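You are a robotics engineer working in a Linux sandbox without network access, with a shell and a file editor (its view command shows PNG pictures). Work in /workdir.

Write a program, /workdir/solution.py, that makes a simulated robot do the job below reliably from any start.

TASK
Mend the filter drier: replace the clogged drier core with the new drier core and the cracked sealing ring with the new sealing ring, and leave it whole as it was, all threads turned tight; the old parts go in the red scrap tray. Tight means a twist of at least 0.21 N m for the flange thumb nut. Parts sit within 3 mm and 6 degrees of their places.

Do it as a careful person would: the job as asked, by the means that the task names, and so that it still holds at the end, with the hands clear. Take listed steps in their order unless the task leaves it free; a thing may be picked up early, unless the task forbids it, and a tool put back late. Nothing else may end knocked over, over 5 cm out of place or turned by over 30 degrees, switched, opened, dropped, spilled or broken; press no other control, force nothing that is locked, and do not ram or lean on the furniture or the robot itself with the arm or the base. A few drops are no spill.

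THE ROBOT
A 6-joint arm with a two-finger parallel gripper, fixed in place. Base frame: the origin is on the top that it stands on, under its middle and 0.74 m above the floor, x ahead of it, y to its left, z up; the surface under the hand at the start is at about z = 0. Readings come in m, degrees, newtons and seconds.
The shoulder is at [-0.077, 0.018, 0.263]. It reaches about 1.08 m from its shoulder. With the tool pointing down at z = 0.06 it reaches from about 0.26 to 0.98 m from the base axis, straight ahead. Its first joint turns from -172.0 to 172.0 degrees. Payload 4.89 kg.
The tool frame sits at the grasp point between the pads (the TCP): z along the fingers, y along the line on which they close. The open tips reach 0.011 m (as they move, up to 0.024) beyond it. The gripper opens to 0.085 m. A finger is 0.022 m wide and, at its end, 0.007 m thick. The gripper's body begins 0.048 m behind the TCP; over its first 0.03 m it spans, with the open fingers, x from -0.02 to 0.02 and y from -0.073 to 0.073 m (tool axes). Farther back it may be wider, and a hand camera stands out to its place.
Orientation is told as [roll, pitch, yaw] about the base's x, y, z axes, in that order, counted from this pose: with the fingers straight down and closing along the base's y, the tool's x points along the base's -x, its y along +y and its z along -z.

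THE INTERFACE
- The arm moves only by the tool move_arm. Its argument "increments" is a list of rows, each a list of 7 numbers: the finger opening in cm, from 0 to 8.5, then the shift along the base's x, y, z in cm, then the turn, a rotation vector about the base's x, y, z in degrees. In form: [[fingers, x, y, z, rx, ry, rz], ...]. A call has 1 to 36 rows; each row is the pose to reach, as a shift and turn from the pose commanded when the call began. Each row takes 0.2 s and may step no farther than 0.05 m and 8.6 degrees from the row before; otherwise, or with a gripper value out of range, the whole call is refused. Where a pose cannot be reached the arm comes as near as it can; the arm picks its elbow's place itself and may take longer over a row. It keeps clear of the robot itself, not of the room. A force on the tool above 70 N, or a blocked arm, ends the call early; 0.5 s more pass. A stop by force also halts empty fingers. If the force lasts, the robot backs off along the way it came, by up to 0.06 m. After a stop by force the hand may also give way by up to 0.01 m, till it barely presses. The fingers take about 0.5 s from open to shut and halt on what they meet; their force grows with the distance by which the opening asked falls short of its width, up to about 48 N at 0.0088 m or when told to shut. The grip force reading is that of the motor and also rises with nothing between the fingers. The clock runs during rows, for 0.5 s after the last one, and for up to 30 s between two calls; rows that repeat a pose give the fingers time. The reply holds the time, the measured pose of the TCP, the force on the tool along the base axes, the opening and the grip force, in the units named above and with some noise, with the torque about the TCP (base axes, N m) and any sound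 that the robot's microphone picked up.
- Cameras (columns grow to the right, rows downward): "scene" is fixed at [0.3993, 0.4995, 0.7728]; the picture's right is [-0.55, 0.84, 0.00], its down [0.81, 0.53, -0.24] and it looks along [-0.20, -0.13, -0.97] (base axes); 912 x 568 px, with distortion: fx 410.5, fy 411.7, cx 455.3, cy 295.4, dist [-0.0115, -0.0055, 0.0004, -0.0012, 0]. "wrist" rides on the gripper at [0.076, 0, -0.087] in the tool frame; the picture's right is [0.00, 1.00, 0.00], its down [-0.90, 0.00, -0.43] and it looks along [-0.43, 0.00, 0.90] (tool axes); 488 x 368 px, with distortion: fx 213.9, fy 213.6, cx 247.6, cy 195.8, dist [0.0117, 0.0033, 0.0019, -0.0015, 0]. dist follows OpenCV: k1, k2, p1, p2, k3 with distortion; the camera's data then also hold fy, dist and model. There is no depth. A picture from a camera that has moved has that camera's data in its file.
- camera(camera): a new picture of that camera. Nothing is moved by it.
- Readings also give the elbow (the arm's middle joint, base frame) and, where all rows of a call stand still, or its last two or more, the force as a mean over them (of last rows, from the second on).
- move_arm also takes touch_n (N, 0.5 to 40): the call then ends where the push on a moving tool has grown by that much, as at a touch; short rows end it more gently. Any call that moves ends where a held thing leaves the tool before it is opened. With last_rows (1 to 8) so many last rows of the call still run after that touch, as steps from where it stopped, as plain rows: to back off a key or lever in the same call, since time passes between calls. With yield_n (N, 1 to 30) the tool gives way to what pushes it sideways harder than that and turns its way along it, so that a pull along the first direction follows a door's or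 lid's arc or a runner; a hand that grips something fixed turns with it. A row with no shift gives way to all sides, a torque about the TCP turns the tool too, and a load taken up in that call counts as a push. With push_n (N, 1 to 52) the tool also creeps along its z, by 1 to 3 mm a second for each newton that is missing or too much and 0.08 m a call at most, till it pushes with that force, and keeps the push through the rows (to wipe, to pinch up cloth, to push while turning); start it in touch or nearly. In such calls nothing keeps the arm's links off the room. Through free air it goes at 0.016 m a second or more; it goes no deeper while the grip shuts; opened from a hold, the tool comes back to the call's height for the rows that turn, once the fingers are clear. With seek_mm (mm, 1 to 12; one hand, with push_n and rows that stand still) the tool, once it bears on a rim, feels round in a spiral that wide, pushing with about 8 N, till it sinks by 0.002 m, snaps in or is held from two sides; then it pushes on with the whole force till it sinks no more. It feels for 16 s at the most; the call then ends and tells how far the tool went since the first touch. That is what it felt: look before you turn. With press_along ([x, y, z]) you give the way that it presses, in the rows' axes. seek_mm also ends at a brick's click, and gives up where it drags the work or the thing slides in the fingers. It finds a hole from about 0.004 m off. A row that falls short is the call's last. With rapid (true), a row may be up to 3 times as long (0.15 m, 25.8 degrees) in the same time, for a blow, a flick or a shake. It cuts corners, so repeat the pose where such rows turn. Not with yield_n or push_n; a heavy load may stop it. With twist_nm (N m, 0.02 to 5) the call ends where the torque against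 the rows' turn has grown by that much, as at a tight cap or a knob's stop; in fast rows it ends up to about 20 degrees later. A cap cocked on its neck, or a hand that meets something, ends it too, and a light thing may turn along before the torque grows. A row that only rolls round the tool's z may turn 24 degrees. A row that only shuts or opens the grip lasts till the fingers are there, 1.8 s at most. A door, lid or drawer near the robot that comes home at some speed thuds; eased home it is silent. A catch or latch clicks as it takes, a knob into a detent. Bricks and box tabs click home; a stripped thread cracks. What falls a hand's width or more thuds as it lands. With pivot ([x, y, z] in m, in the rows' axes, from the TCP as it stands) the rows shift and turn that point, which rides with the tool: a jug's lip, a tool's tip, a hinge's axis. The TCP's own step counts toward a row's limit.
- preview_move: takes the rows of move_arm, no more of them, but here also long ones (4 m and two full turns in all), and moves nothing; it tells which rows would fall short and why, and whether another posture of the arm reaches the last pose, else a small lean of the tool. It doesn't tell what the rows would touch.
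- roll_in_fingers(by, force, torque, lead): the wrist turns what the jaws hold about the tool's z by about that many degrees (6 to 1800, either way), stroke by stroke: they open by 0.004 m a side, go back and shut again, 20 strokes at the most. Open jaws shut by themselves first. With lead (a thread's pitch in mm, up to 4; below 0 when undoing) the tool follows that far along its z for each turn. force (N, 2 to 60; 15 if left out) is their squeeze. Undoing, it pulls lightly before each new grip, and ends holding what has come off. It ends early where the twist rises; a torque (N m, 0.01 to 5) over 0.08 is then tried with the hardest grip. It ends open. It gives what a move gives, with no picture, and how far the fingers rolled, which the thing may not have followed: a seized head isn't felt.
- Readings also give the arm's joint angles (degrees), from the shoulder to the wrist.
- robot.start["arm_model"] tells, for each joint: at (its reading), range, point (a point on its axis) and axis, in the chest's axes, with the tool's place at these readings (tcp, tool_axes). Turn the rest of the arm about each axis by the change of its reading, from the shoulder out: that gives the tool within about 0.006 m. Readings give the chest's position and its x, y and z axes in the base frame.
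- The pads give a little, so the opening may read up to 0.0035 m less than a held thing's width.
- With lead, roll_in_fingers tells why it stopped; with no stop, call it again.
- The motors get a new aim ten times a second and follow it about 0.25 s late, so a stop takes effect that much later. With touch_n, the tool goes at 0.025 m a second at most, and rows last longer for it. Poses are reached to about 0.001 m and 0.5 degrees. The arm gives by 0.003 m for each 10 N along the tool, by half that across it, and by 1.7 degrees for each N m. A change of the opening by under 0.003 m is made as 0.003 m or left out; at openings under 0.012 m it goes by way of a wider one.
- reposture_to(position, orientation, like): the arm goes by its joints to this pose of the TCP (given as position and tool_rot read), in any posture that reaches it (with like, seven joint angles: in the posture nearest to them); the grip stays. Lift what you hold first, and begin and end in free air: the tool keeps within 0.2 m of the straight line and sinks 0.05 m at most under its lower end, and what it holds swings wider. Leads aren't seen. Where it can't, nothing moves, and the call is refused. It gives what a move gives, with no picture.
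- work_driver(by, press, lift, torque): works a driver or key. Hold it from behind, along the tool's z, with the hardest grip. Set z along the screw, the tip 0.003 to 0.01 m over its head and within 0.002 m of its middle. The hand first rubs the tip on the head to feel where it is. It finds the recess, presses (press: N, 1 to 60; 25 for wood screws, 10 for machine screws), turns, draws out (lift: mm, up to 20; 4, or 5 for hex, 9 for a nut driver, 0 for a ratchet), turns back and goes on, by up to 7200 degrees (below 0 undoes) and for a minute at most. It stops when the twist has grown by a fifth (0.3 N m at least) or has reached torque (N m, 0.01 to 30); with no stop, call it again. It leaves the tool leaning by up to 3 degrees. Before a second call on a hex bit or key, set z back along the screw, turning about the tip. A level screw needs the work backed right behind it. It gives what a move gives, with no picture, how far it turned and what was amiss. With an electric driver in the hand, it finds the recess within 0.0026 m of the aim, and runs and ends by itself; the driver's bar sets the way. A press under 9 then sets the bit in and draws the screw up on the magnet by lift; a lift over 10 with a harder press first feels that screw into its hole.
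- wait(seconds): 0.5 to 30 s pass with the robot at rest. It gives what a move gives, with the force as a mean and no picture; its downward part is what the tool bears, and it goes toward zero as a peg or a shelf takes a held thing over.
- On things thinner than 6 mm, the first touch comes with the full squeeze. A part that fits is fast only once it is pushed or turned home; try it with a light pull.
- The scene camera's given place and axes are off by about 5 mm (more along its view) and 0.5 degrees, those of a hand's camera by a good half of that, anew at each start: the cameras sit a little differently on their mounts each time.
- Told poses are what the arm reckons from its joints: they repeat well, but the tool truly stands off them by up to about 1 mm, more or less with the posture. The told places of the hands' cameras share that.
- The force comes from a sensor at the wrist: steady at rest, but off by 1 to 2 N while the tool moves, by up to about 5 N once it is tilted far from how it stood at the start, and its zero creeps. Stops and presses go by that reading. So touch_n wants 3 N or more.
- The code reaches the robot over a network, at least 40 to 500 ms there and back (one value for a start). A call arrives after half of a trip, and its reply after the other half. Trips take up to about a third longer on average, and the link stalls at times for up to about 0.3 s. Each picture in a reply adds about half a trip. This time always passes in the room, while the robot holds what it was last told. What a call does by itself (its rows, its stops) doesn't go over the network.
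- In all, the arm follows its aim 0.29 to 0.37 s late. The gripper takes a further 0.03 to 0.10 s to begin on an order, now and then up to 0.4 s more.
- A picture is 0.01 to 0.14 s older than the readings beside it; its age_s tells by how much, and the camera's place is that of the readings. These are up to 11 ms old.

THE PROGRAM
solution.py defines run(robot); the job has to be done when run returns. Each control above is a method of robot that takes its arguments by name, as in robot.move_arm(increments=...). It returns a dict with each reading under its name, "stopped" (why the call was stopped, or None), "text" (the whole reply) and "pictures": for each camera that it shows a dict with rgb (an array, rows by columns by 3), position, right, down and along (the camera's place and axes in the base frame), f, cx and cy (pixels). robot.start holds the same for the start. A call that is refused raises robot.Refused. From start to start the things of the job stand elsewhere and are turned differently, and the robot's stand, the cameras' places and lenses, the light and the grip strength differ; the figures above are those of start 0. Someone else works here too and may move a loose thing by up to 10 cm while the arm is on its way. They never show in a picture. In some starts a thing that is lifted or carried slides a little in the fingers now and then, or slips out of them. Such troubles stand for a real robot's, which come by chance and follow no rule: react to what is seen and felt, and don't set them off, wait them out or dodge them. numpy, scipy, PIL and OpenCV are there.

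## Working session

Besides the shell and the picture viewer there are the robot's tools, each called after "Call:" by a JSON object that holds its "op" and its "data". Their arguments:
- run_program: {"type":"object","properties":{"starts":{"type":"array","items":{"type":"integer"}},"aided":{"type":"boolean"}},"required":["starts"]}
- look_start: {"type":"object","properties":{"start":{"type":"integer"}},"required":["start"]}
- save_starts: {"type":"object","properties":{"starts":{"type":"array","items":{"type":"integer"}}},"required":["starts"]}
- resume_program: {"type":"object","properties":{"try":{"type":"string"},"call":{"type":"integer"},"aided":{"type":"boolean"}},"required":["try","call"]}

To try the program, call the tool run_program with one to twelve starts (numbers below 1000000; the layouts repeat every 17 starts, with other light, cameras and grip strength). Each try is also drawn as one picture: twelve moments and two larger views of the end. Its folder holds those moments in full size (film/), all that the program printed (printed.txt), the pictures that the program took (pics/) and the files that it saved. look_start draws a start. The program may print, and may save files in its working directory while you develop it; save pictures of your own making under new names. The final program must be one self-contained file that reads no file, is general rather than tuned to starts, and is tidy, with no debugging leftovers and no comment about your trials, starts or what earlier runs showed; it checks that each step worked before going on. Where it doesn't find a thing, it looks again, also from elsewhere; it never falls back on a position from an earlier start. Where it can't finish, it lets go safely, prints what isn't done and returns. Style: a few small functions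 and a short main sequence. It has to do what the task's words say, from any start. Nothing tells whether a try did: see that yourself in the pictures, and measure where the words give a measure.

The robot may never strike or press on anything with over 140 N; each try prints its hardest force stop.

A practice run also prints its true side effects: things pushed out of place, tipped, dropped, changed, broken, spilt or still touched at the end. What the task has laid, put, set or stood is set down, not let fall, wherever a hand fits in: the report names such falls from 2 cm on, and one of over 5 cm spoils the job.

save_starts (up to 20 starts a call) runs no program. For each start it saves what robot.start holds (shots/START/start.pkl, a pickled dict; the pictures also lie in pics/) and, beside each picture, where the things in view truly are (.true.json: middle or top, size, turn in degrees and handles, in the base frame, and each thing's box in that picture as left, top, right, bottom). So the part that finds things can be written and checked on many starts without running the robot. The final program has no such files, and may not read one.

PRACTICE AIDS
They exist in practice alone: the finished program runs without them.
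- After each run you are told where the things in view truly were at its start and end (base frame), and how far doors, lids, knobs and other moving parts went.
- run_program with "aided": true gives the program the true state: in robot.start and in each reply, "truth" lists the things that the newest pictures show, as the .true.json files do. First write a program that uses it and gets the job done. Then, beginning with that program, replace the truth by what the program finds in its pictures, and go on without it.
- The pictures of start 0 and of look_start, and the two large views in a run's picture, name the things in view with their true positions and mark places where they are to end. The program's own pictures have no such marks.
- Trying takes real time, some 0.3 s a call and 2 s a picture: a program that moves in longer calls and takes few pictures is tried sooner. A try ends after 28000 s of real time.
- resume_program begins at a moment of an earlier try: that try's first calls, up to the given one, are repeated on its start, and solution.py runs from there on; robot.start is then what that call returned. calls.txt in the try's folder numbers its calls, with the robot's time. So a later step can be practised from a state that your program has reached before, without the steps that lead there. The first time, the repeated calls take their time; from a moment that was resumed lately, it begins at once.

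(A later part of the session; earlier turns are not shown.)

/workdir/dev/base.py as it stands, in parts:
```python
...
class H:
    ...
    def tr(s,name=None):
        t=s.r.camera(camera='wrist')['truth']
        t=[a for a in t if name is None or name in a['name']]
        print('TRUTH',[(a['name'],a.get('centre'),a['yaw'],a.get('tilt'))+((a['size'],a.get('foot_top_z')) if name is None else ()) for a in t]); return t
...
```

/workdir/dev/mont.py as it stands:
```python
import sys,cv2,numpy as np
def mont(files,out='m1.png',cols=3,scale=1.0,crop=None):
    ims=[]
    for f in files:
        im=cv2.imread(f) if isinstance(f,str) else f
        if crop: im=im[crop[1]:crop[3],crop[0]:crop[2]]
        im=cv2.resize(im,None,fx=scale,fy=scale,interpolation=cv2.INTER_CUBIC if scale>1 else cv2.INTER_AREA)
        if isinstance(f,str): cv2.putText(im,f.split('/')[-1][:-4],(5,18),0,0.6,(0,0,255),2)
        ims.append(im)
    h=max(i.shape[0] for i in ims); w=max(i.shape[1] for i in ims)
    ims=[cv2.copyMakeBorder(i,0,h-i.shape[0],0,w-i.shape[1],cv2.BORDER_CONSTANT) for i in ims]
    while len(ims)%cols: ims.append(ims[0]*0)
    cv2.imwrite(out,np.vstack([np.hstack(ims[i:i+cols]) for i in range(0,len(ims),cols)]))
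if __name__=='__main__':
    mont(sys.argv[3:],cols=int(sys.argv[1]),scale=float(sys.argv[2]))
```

```bash
cd /workdir && cat > dev/layouts.py <<'E'
import json,glob,pickle,numpy as np
def things(s):
    out=[]
    for f in glob.glob(f'shots/{s}/pics/*.true.json'):
        d=json.load(open(f)); 
        t=d['things'] if isinstance(d,dict) else d
        out+=t
    return out
if __name__=='__main__':
  for s in range(17):
    T=things(s); st=pickle.load(open(f'shots/{s}/start.pkl','rb'))
    g=lambda n:[t for t in T if t['name']==n]
    sh=g('drier shell')[0]; c=np.array(sh['centre'][:2]); tr=g('red scrap tray') or g('scrap')
    trc=np.array((tr[0].get('centre') or tr[0].get('top'))[:2])
    u=(trc-c)/np.linalg.norm(trc-c); v=np.array([-u[1],u[0]])
    loc=lambda n:([np.round([(np.array(t['centre'][:2])-c)@u,(np.array(t['centre'][:2])-c)@v],3).tolist() for t in g(n)] or [None])[0]
    print(s,'c',c,'r %.2f'%np.linalg.norm(c),'az %.0f'%np.degrees(np.arctan2(c[1],c[0])),'u %.0f'%np.degrees(np.arctan2(u[1],u[0])),'core',loc('new drier core'),'ring',loc('new sealing ring'),'leaf',loc('drier leaflet'),'hand',np.round(st['position'],2),st['tool_rot'],'scene',np.round(st['pictures']['scene']['position'],2))
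E
python3 dev/layouts.py; cat shots/0/pics/000_scene.true.json | head -c 2500
```

```text
0 c [0.17 0.59] r 0.61 az 74 u 90 core [-0.229, -0.092] ring [0.021, 0.151] leaf [0.0, 0.364] hand [-0.    0.56  0.38] [0.0, 0.0, 0.0] scene [0.4  0.5  0.77]
1 c [0.22 0.54] r 0.58 az 68 u 90 core [-0.146, 0.107] ring [0.125, 0.045] leaf [0.0, 0.364] hand [0.13 0.47 0.41] [0.0, 0.0, 0.0] scene [0.4  0.65 0.77]
2 c [0.22 0.59] r 0.63 az 70 u 90 core [0.13, 0.11] ring [-0.141, -0.09] leaf [0.0, 0.364] hand [0.24 0.58 0.35] [0.1, 0.0, 0.0] scene [0.4  0.5  0.61]
3 c [ 0.615 -0.219] r 0.65 az -20 u -45 core [-0.241, 0.112] ring [-0.176, -0.141] leaf None hand [ 0.25 -0.44  0.41] [-0.1, 0.0, 0.0] scene [ 0.22 -0.65  0.77]
4 c [ 0.615 -0.219] r 0.65 az -20 u -45 core [-0.166, 0.086] ring [-0.013, -0.092] leaf [0.0, 0.363] hand [ 0.59 -0.08  0.37] [0.0, 0.0, 0.0] scene [ 0.05 -0.65  0.61]
5 c [0.17 0.59] r 0.61 az 74 u 90 core [0.123, -0.075] ring [0.025, -0.187] leaf None hand [0.22 0.45 0.35] [0.0, 0.0, 0.0] scene [0.4  0.65 0.61]
6 c [ 0.28 -0.59] r 0.65 az -65 u -90 core [-0.187, -0.113] ring [-0.158, 0.08] leaf None hand [ 0.2 -0.5  0.4] [0.0, 0.0, -0.1] scene [ 0.05 -0.65  0.61]
7 c [ 0.615 -0.219] r 0.65 az -20 u -45 core [-0.234, 0.121] ring [-0.215, -0.167] leaf None hand [ 0.23 -0.48  0.36] [-0.1, 0.0, 0.0] scene [ 0.4  -0.65  0.61]
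8 c [0.219 0.54 ] r 0.58 az 68 u 90 core [-0.178, -0.079] ring [-0.144, 0.149] leaf None hand [0.51 0.27 0.39] [0.0, 0.0, 0.0] scene [0.05 0.5  0.77]
9 c [ 0.28 -0.59] r 0.65 az -65 u -90 core [-0.171, 0.02] ring [-0.288, 0.026] leaf [0.0, 0.364] hand [ 0.38 -0.45  0.43] [0.0, 0.0, 0.0] scene [ 0.05 -0.5   0.77]
10 c [ 0.28 -0.59] r 0.65 az -65 u -90 core [-0.103, 0.18] ring [-0.256, 0.134] leaf None hand [ 0.02 -0.54  0.38] [-0.1, 0.0, 0.0] scene [ 0.4  -0.5   0.77]
11 c [ 0.615 -0.219] r 0.65 az -20 u -45 core [-0.297, 0.062] ring [0.055, -0.194] leaf [0.0, 0.363] hand [ 0.53 -0.21  0.34] [-0.1, 0.0, 0.0] scene [ 0.05 -0.65  0.62]
12 c [0.17 0.54] r 0.57 az 73 u 90 core [-0.063, 0.158] ring [-0.016, -0.121] leaf None hand [0.37 0.39 0.34] [0.0, 0.0, 0.0] scene [0.05 0.65 0.77]
13 c [ 0.28 -0.59] r 0.65 az -65 u -90 core [-0.195, -0.009] ring [0.0, -0.169] leaf [0.0, 0.364] hand [ 0.45 -0.43  0.35] [0.0, 0.0, 0.0] scene [ 0.05 -0.5   0.61]
14 c [0.17 0.49] r 0.52 az 71 u 90 core [-0.094, -0.096] ring [-0.16, 0.001] leaf None hand [0.33 0.28 0.38] [0.0, 0.1, 0.1] scene [0.05 0.5  0.77]
15 c [0.502 0.332] r 0.60 az 33 u 45 core [-0.144, 0.066] ring [-0.174, 0.156] leaf None hand [0.47 0.17 0.36] [0.0, -0.1, 0.0] scene [0.22 0.5  0.61]
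16 c [ 0.28 -0.59] r 0.65 az -65 u -90 core [-0.176, 0.053] ring [0.135, 0.132] leaf None hand [ 0.19 -0.41  0.43] [0.0, 0.0, 0.0] scene [ 0.4  -0.65  0.77]
{"time_s": 0.0, "things": [{"name": "new drier core", "centre": [0.262, 0.361, 0.038], "size": [0.037, 0.037, 0.075], "yaw": 111.0, "tilt": 0, "foot_top_z": [0.0, 0.075], "box": [423, 274, 447, 306]}, {"name": "new sealing ring", "centre": [0.019, 0.611, 0.004], "size": [0.055, 0.055, 0.008], "yaw": 176.0, "tilt": 0, "foot_top_z": [0.0, 0.008], "box": [597, 248, 627, 276]}, {"name": "drier shell", "centre": [0.17, 0.59, 0.103], "size": [0.136, 0.063, 0.118], "yaw": 90.0, "tilt": 0, "foot_top_z": [0.044, 0.162], "box": [536, 288, 602, 340]}, {"name": "flange thumb nut", "centre": [0.17, 0.534, 0.058], "size": [0.028, 0.028, 0.016], "yaw": 90.0, "tilt": 0, "foot_top_z": [0.05, 0.066], "box": [536, 288, 554, 306]}, {"name": "flange thumb nut", "centre": [0.17, 0.646, 0.058], "size": [0.028, 0.028, 0.016], "yaw": 90.0, "tilt": 0, "foot_top_z": [0.05, 0.066], "box": [592, 322, 611, 341]}, {"name": "scrap", "top": [0.17, 0.85, 0.004], "size": [0.164, 0.124], "yaw": 90.0}, {"name": "drier leaflet", "centre": [-0.194, 0.59, 0.243], "size": [0.42, 0.193, 0.265], "yaw": 90.0, "tilt": 0, "foot_top_z": [0.11, 0.375], "box": [551, -12, 933, 245]}]}
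```

```bash
cd /workdir && ls runs/00[2-9]*/ | tr '\n' ' ' | head -c 3000; python3 dev/mont.py 4 1 runs/002_start0/a[0-9].png runs/002_start0/a1[01].png 2>&1 | tail -1
```

```text
runs/002_start0/: a0.pkl a0.png a1.pkl a1.png a2.pkl a2.png a3.pkl a3.png a4.pkl a4.png a4s.pkl a4s.png a5.pkl a5.png a5s.pkl a5s.png a6.pkl a6.png a7.pkl a7.png calls.txt film film.png pics printed.txt solution.py  runs/003_start0/: a7.pkl a7.png calls.txt film film.png pics printed.txt solution.py  runs/004_start0/: b0.pkl b0.png b1.pkl b1.png b2.pkl b2.png b3.pkl b3.png calls.txt film film.png pics printed.txt solution.py  runs/005_start0/: c0.pkl c0.png c1.pkl c1.png c10.pkl c10.png c11.pkl c11.png c2.pkl c2.png c3.pkl c3.png c3s.pkl c3s.png c4.pkl c4.png c5.pkl c5.png c6.pkl c6.png c7.pkl c7.png c8.pkl c8.png c9.pkl c9.png calls.txt film film.png pics printed.txt solution.py  runs/006_start0/: calls.txt d0.pkl d0.png d1.pkl d1.png d10.pkl d10.png d11.pkl d11.png d2.pkl d2.png d3.pkl d3.png d4.pkl d4.png d5.pkl d5.png d6.pkl d6.png d7.pkl d7.png d8.pkl d8.png d9.pkl d9.png film film.png pics printed.txt solution.py  runs/007_start0/: calls.txt d0.pkl d0.png d1.pkl d1.png d10.pkl d10.png d11.pkl d11.png d12.pkl d12.png d13.pkl d13.png d14.pkl d14.png d15.pkl d15.png d2.pkl d2.png d3.pkl d3.png d4.pkl d4.png d5.pkl d5.png d6.pkl d6.png d7.pkl d7.png d8.pkl d8.png d9.pkl d9.png film film.png pics printed.txt solution.py  runs/008_start0/: calls.txt d10.pkl d10.png d11.pkl d11.png d12.pkl d12.png d13.pkl d13.png d14.pkl d14.png d15.pkl d15.png d2.pkl d2.png d4.pkl d4.png d7.pkl d7.png d8.pkl d8.png d9.pkl d9.png film film.png pics printed.txt solution.py  runs/009_start0/: calls.txt d0.pkl d0.png d1.pkl d1.png d10.pkl d10.png d11.pkl d11.png d2.pkl d2.png d3.pkl d3.png d4.pkl d4.png d5.pkl d5.png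 d6.pkl d6.png d7.pkl d7.png d8.pkl d8.png d9.pkl d9.png film film.png pics printed.txt solution.py 
```

View /workdir/m1.png

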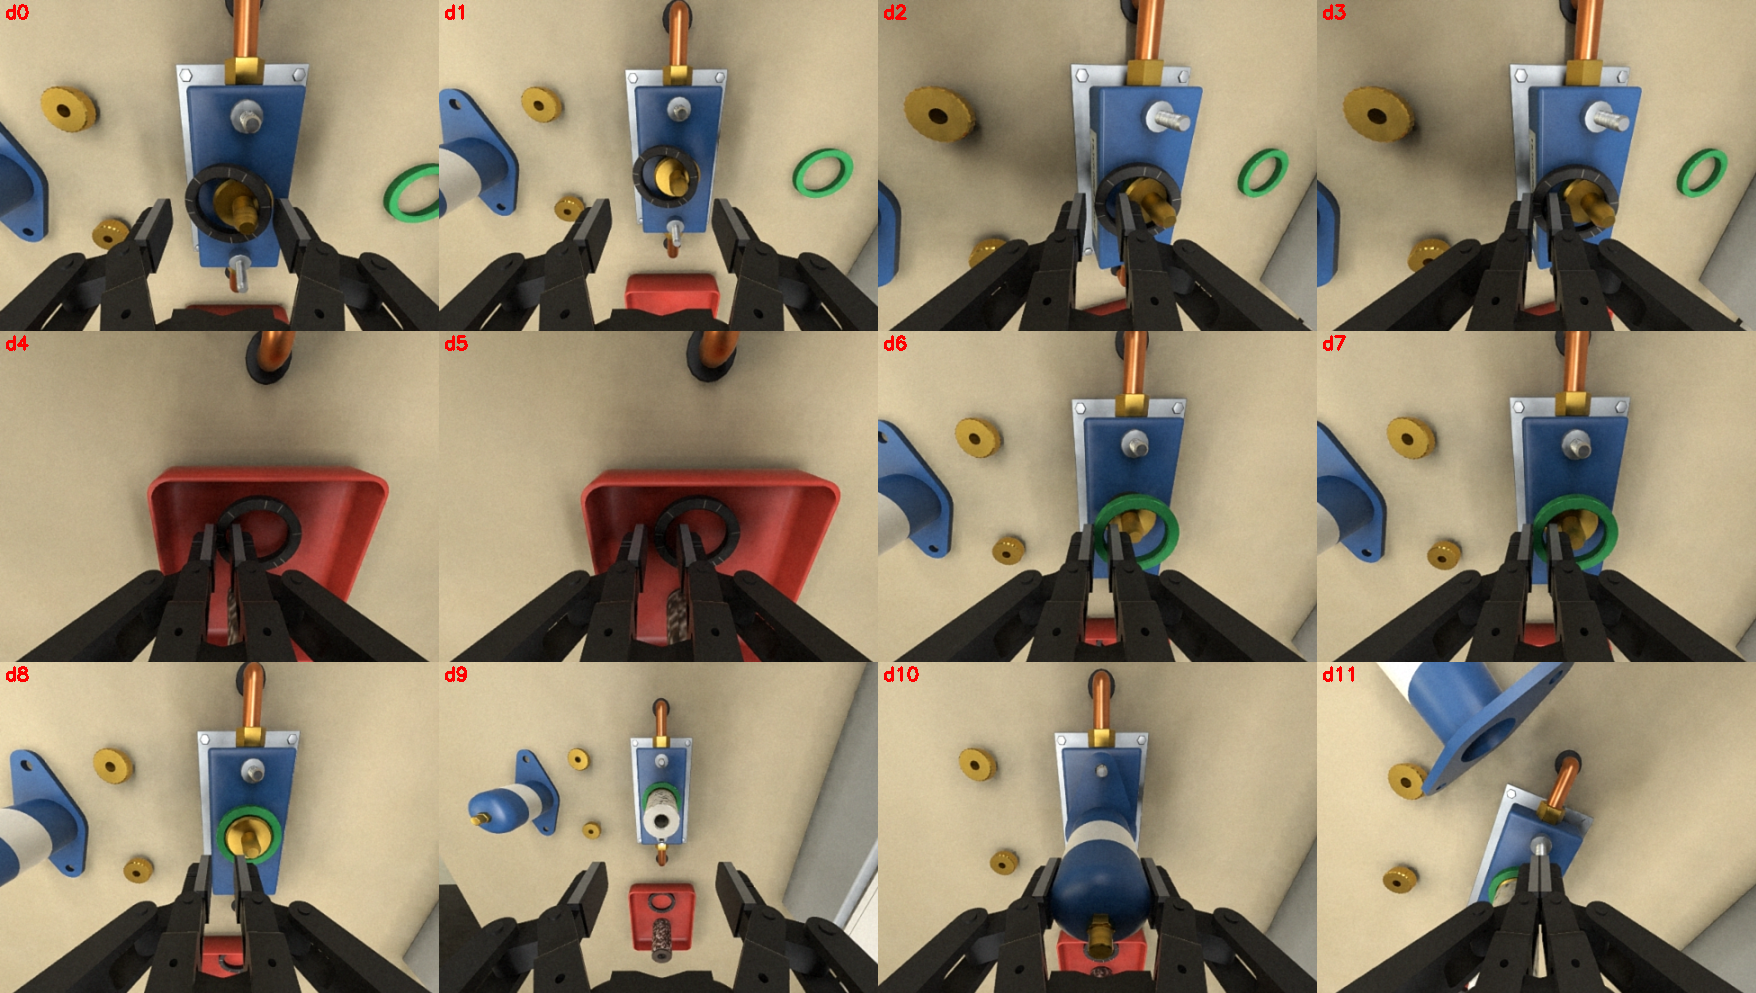

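```bash
cd /workdir && python3 dev/mont.py 4 0.9 runs/002_start0/a[0-7].png runs/004_start0/b[0-3].png runs/005_start0/c{0,2,4,5}.png
```

```text
(no output)
```

View /workdir/m1.png

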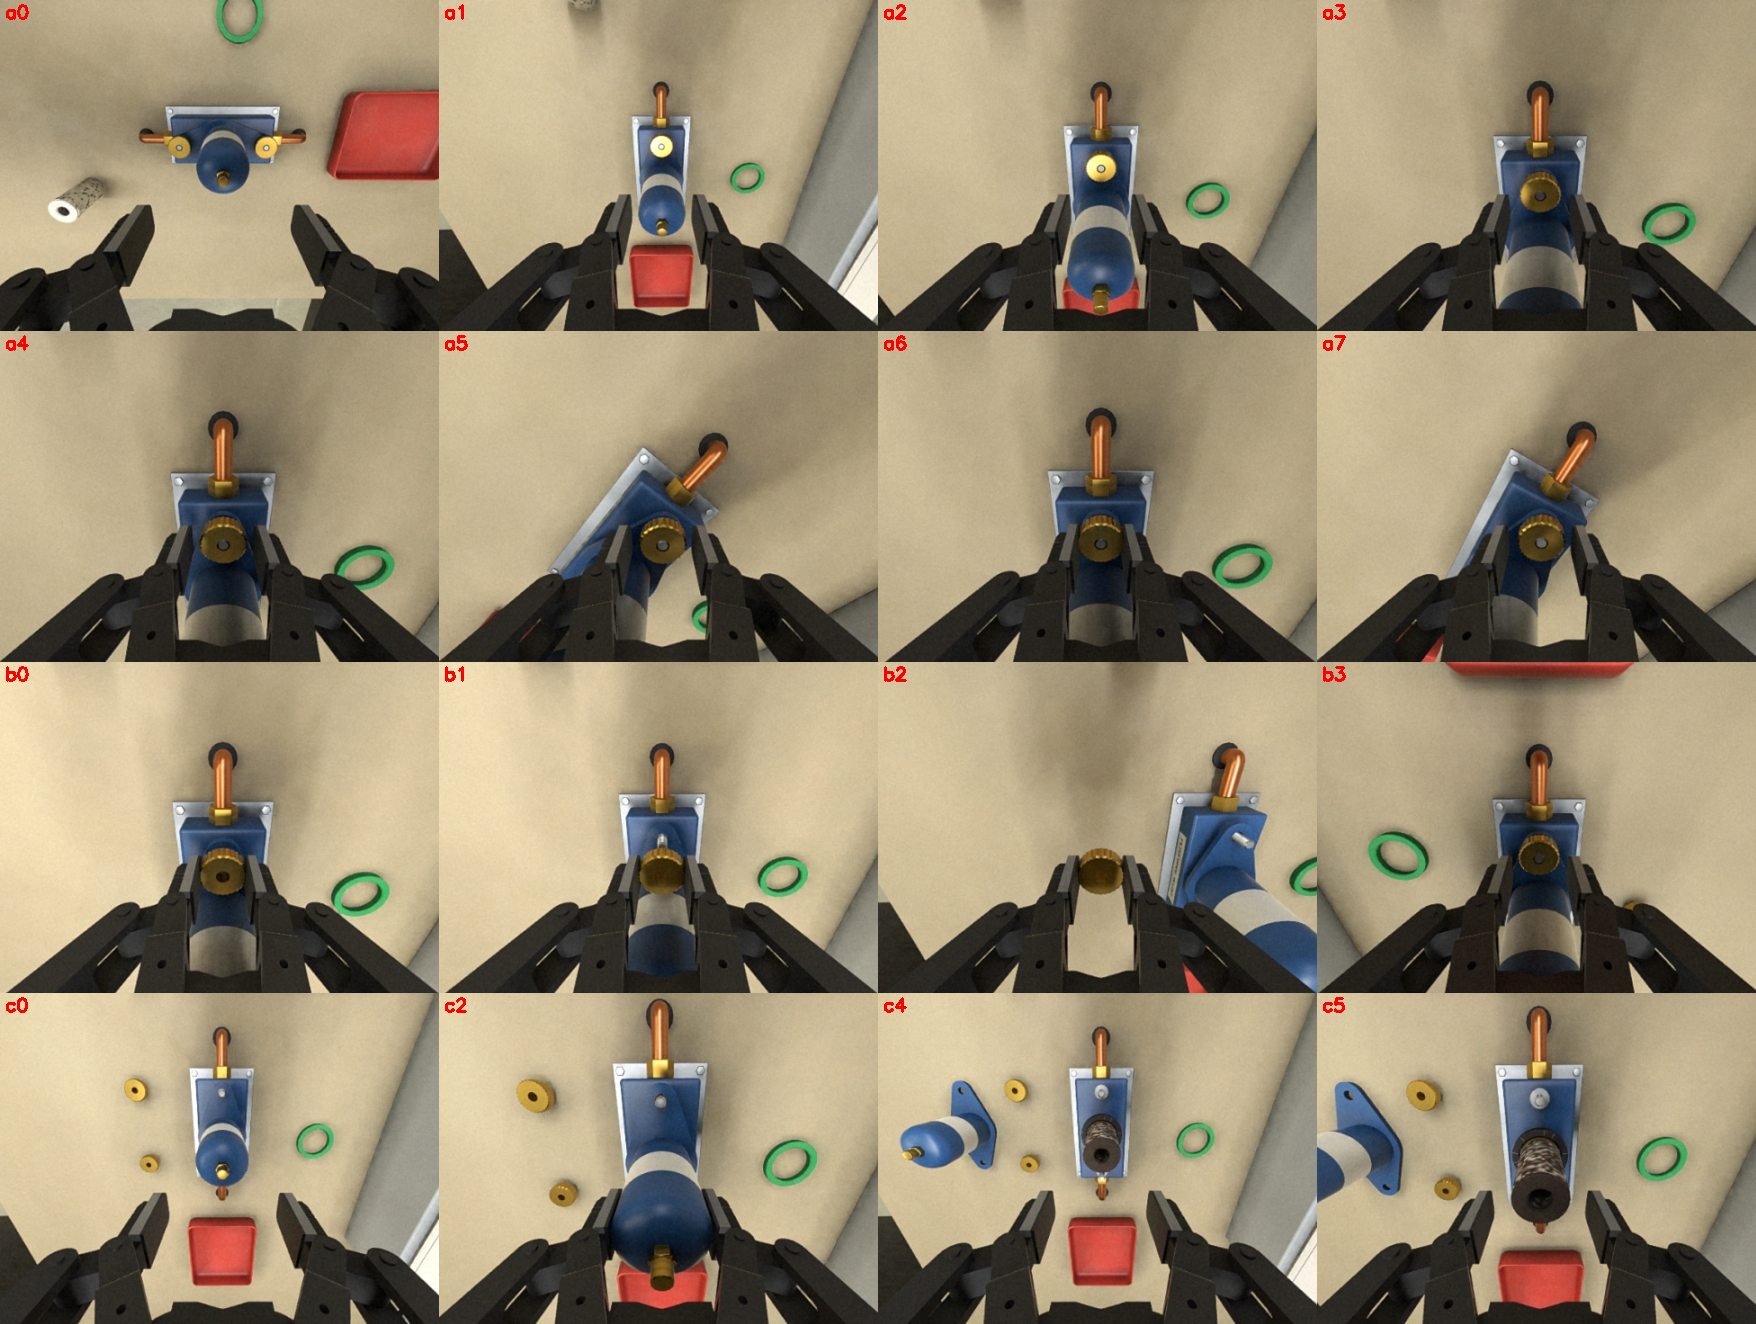

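```bash
cd /workdir && python3 - <<'E'
import sys,pickle,cv2
sys.path.insert(0,'dev')
from mont import mont
ims=[];ws=[]
for s in range(17):
    st=pickle.load(open(f'shots/{s}/start.pkl','rb'))
    im=st['pictures']['scene']['rgb'][:,:,::-1].copy(); cv2.putText(im,str(s),(5,40),0,1.4,(0,0,255),3); ims.append(im)
    im=st['pictures']['wrist']['rgb'][:,:,::-1].copy(); cv2.putText(im,str(s),(5,40),0,1.4,(0,0,255),3); ws.append(im)
mont(ims[:9],'m1.png',3,0.7); mont(ims[9:],'m2.png',3,0.7); mont(ws,'m3.png',5,0.8)
E
```

```text
(no output)
```

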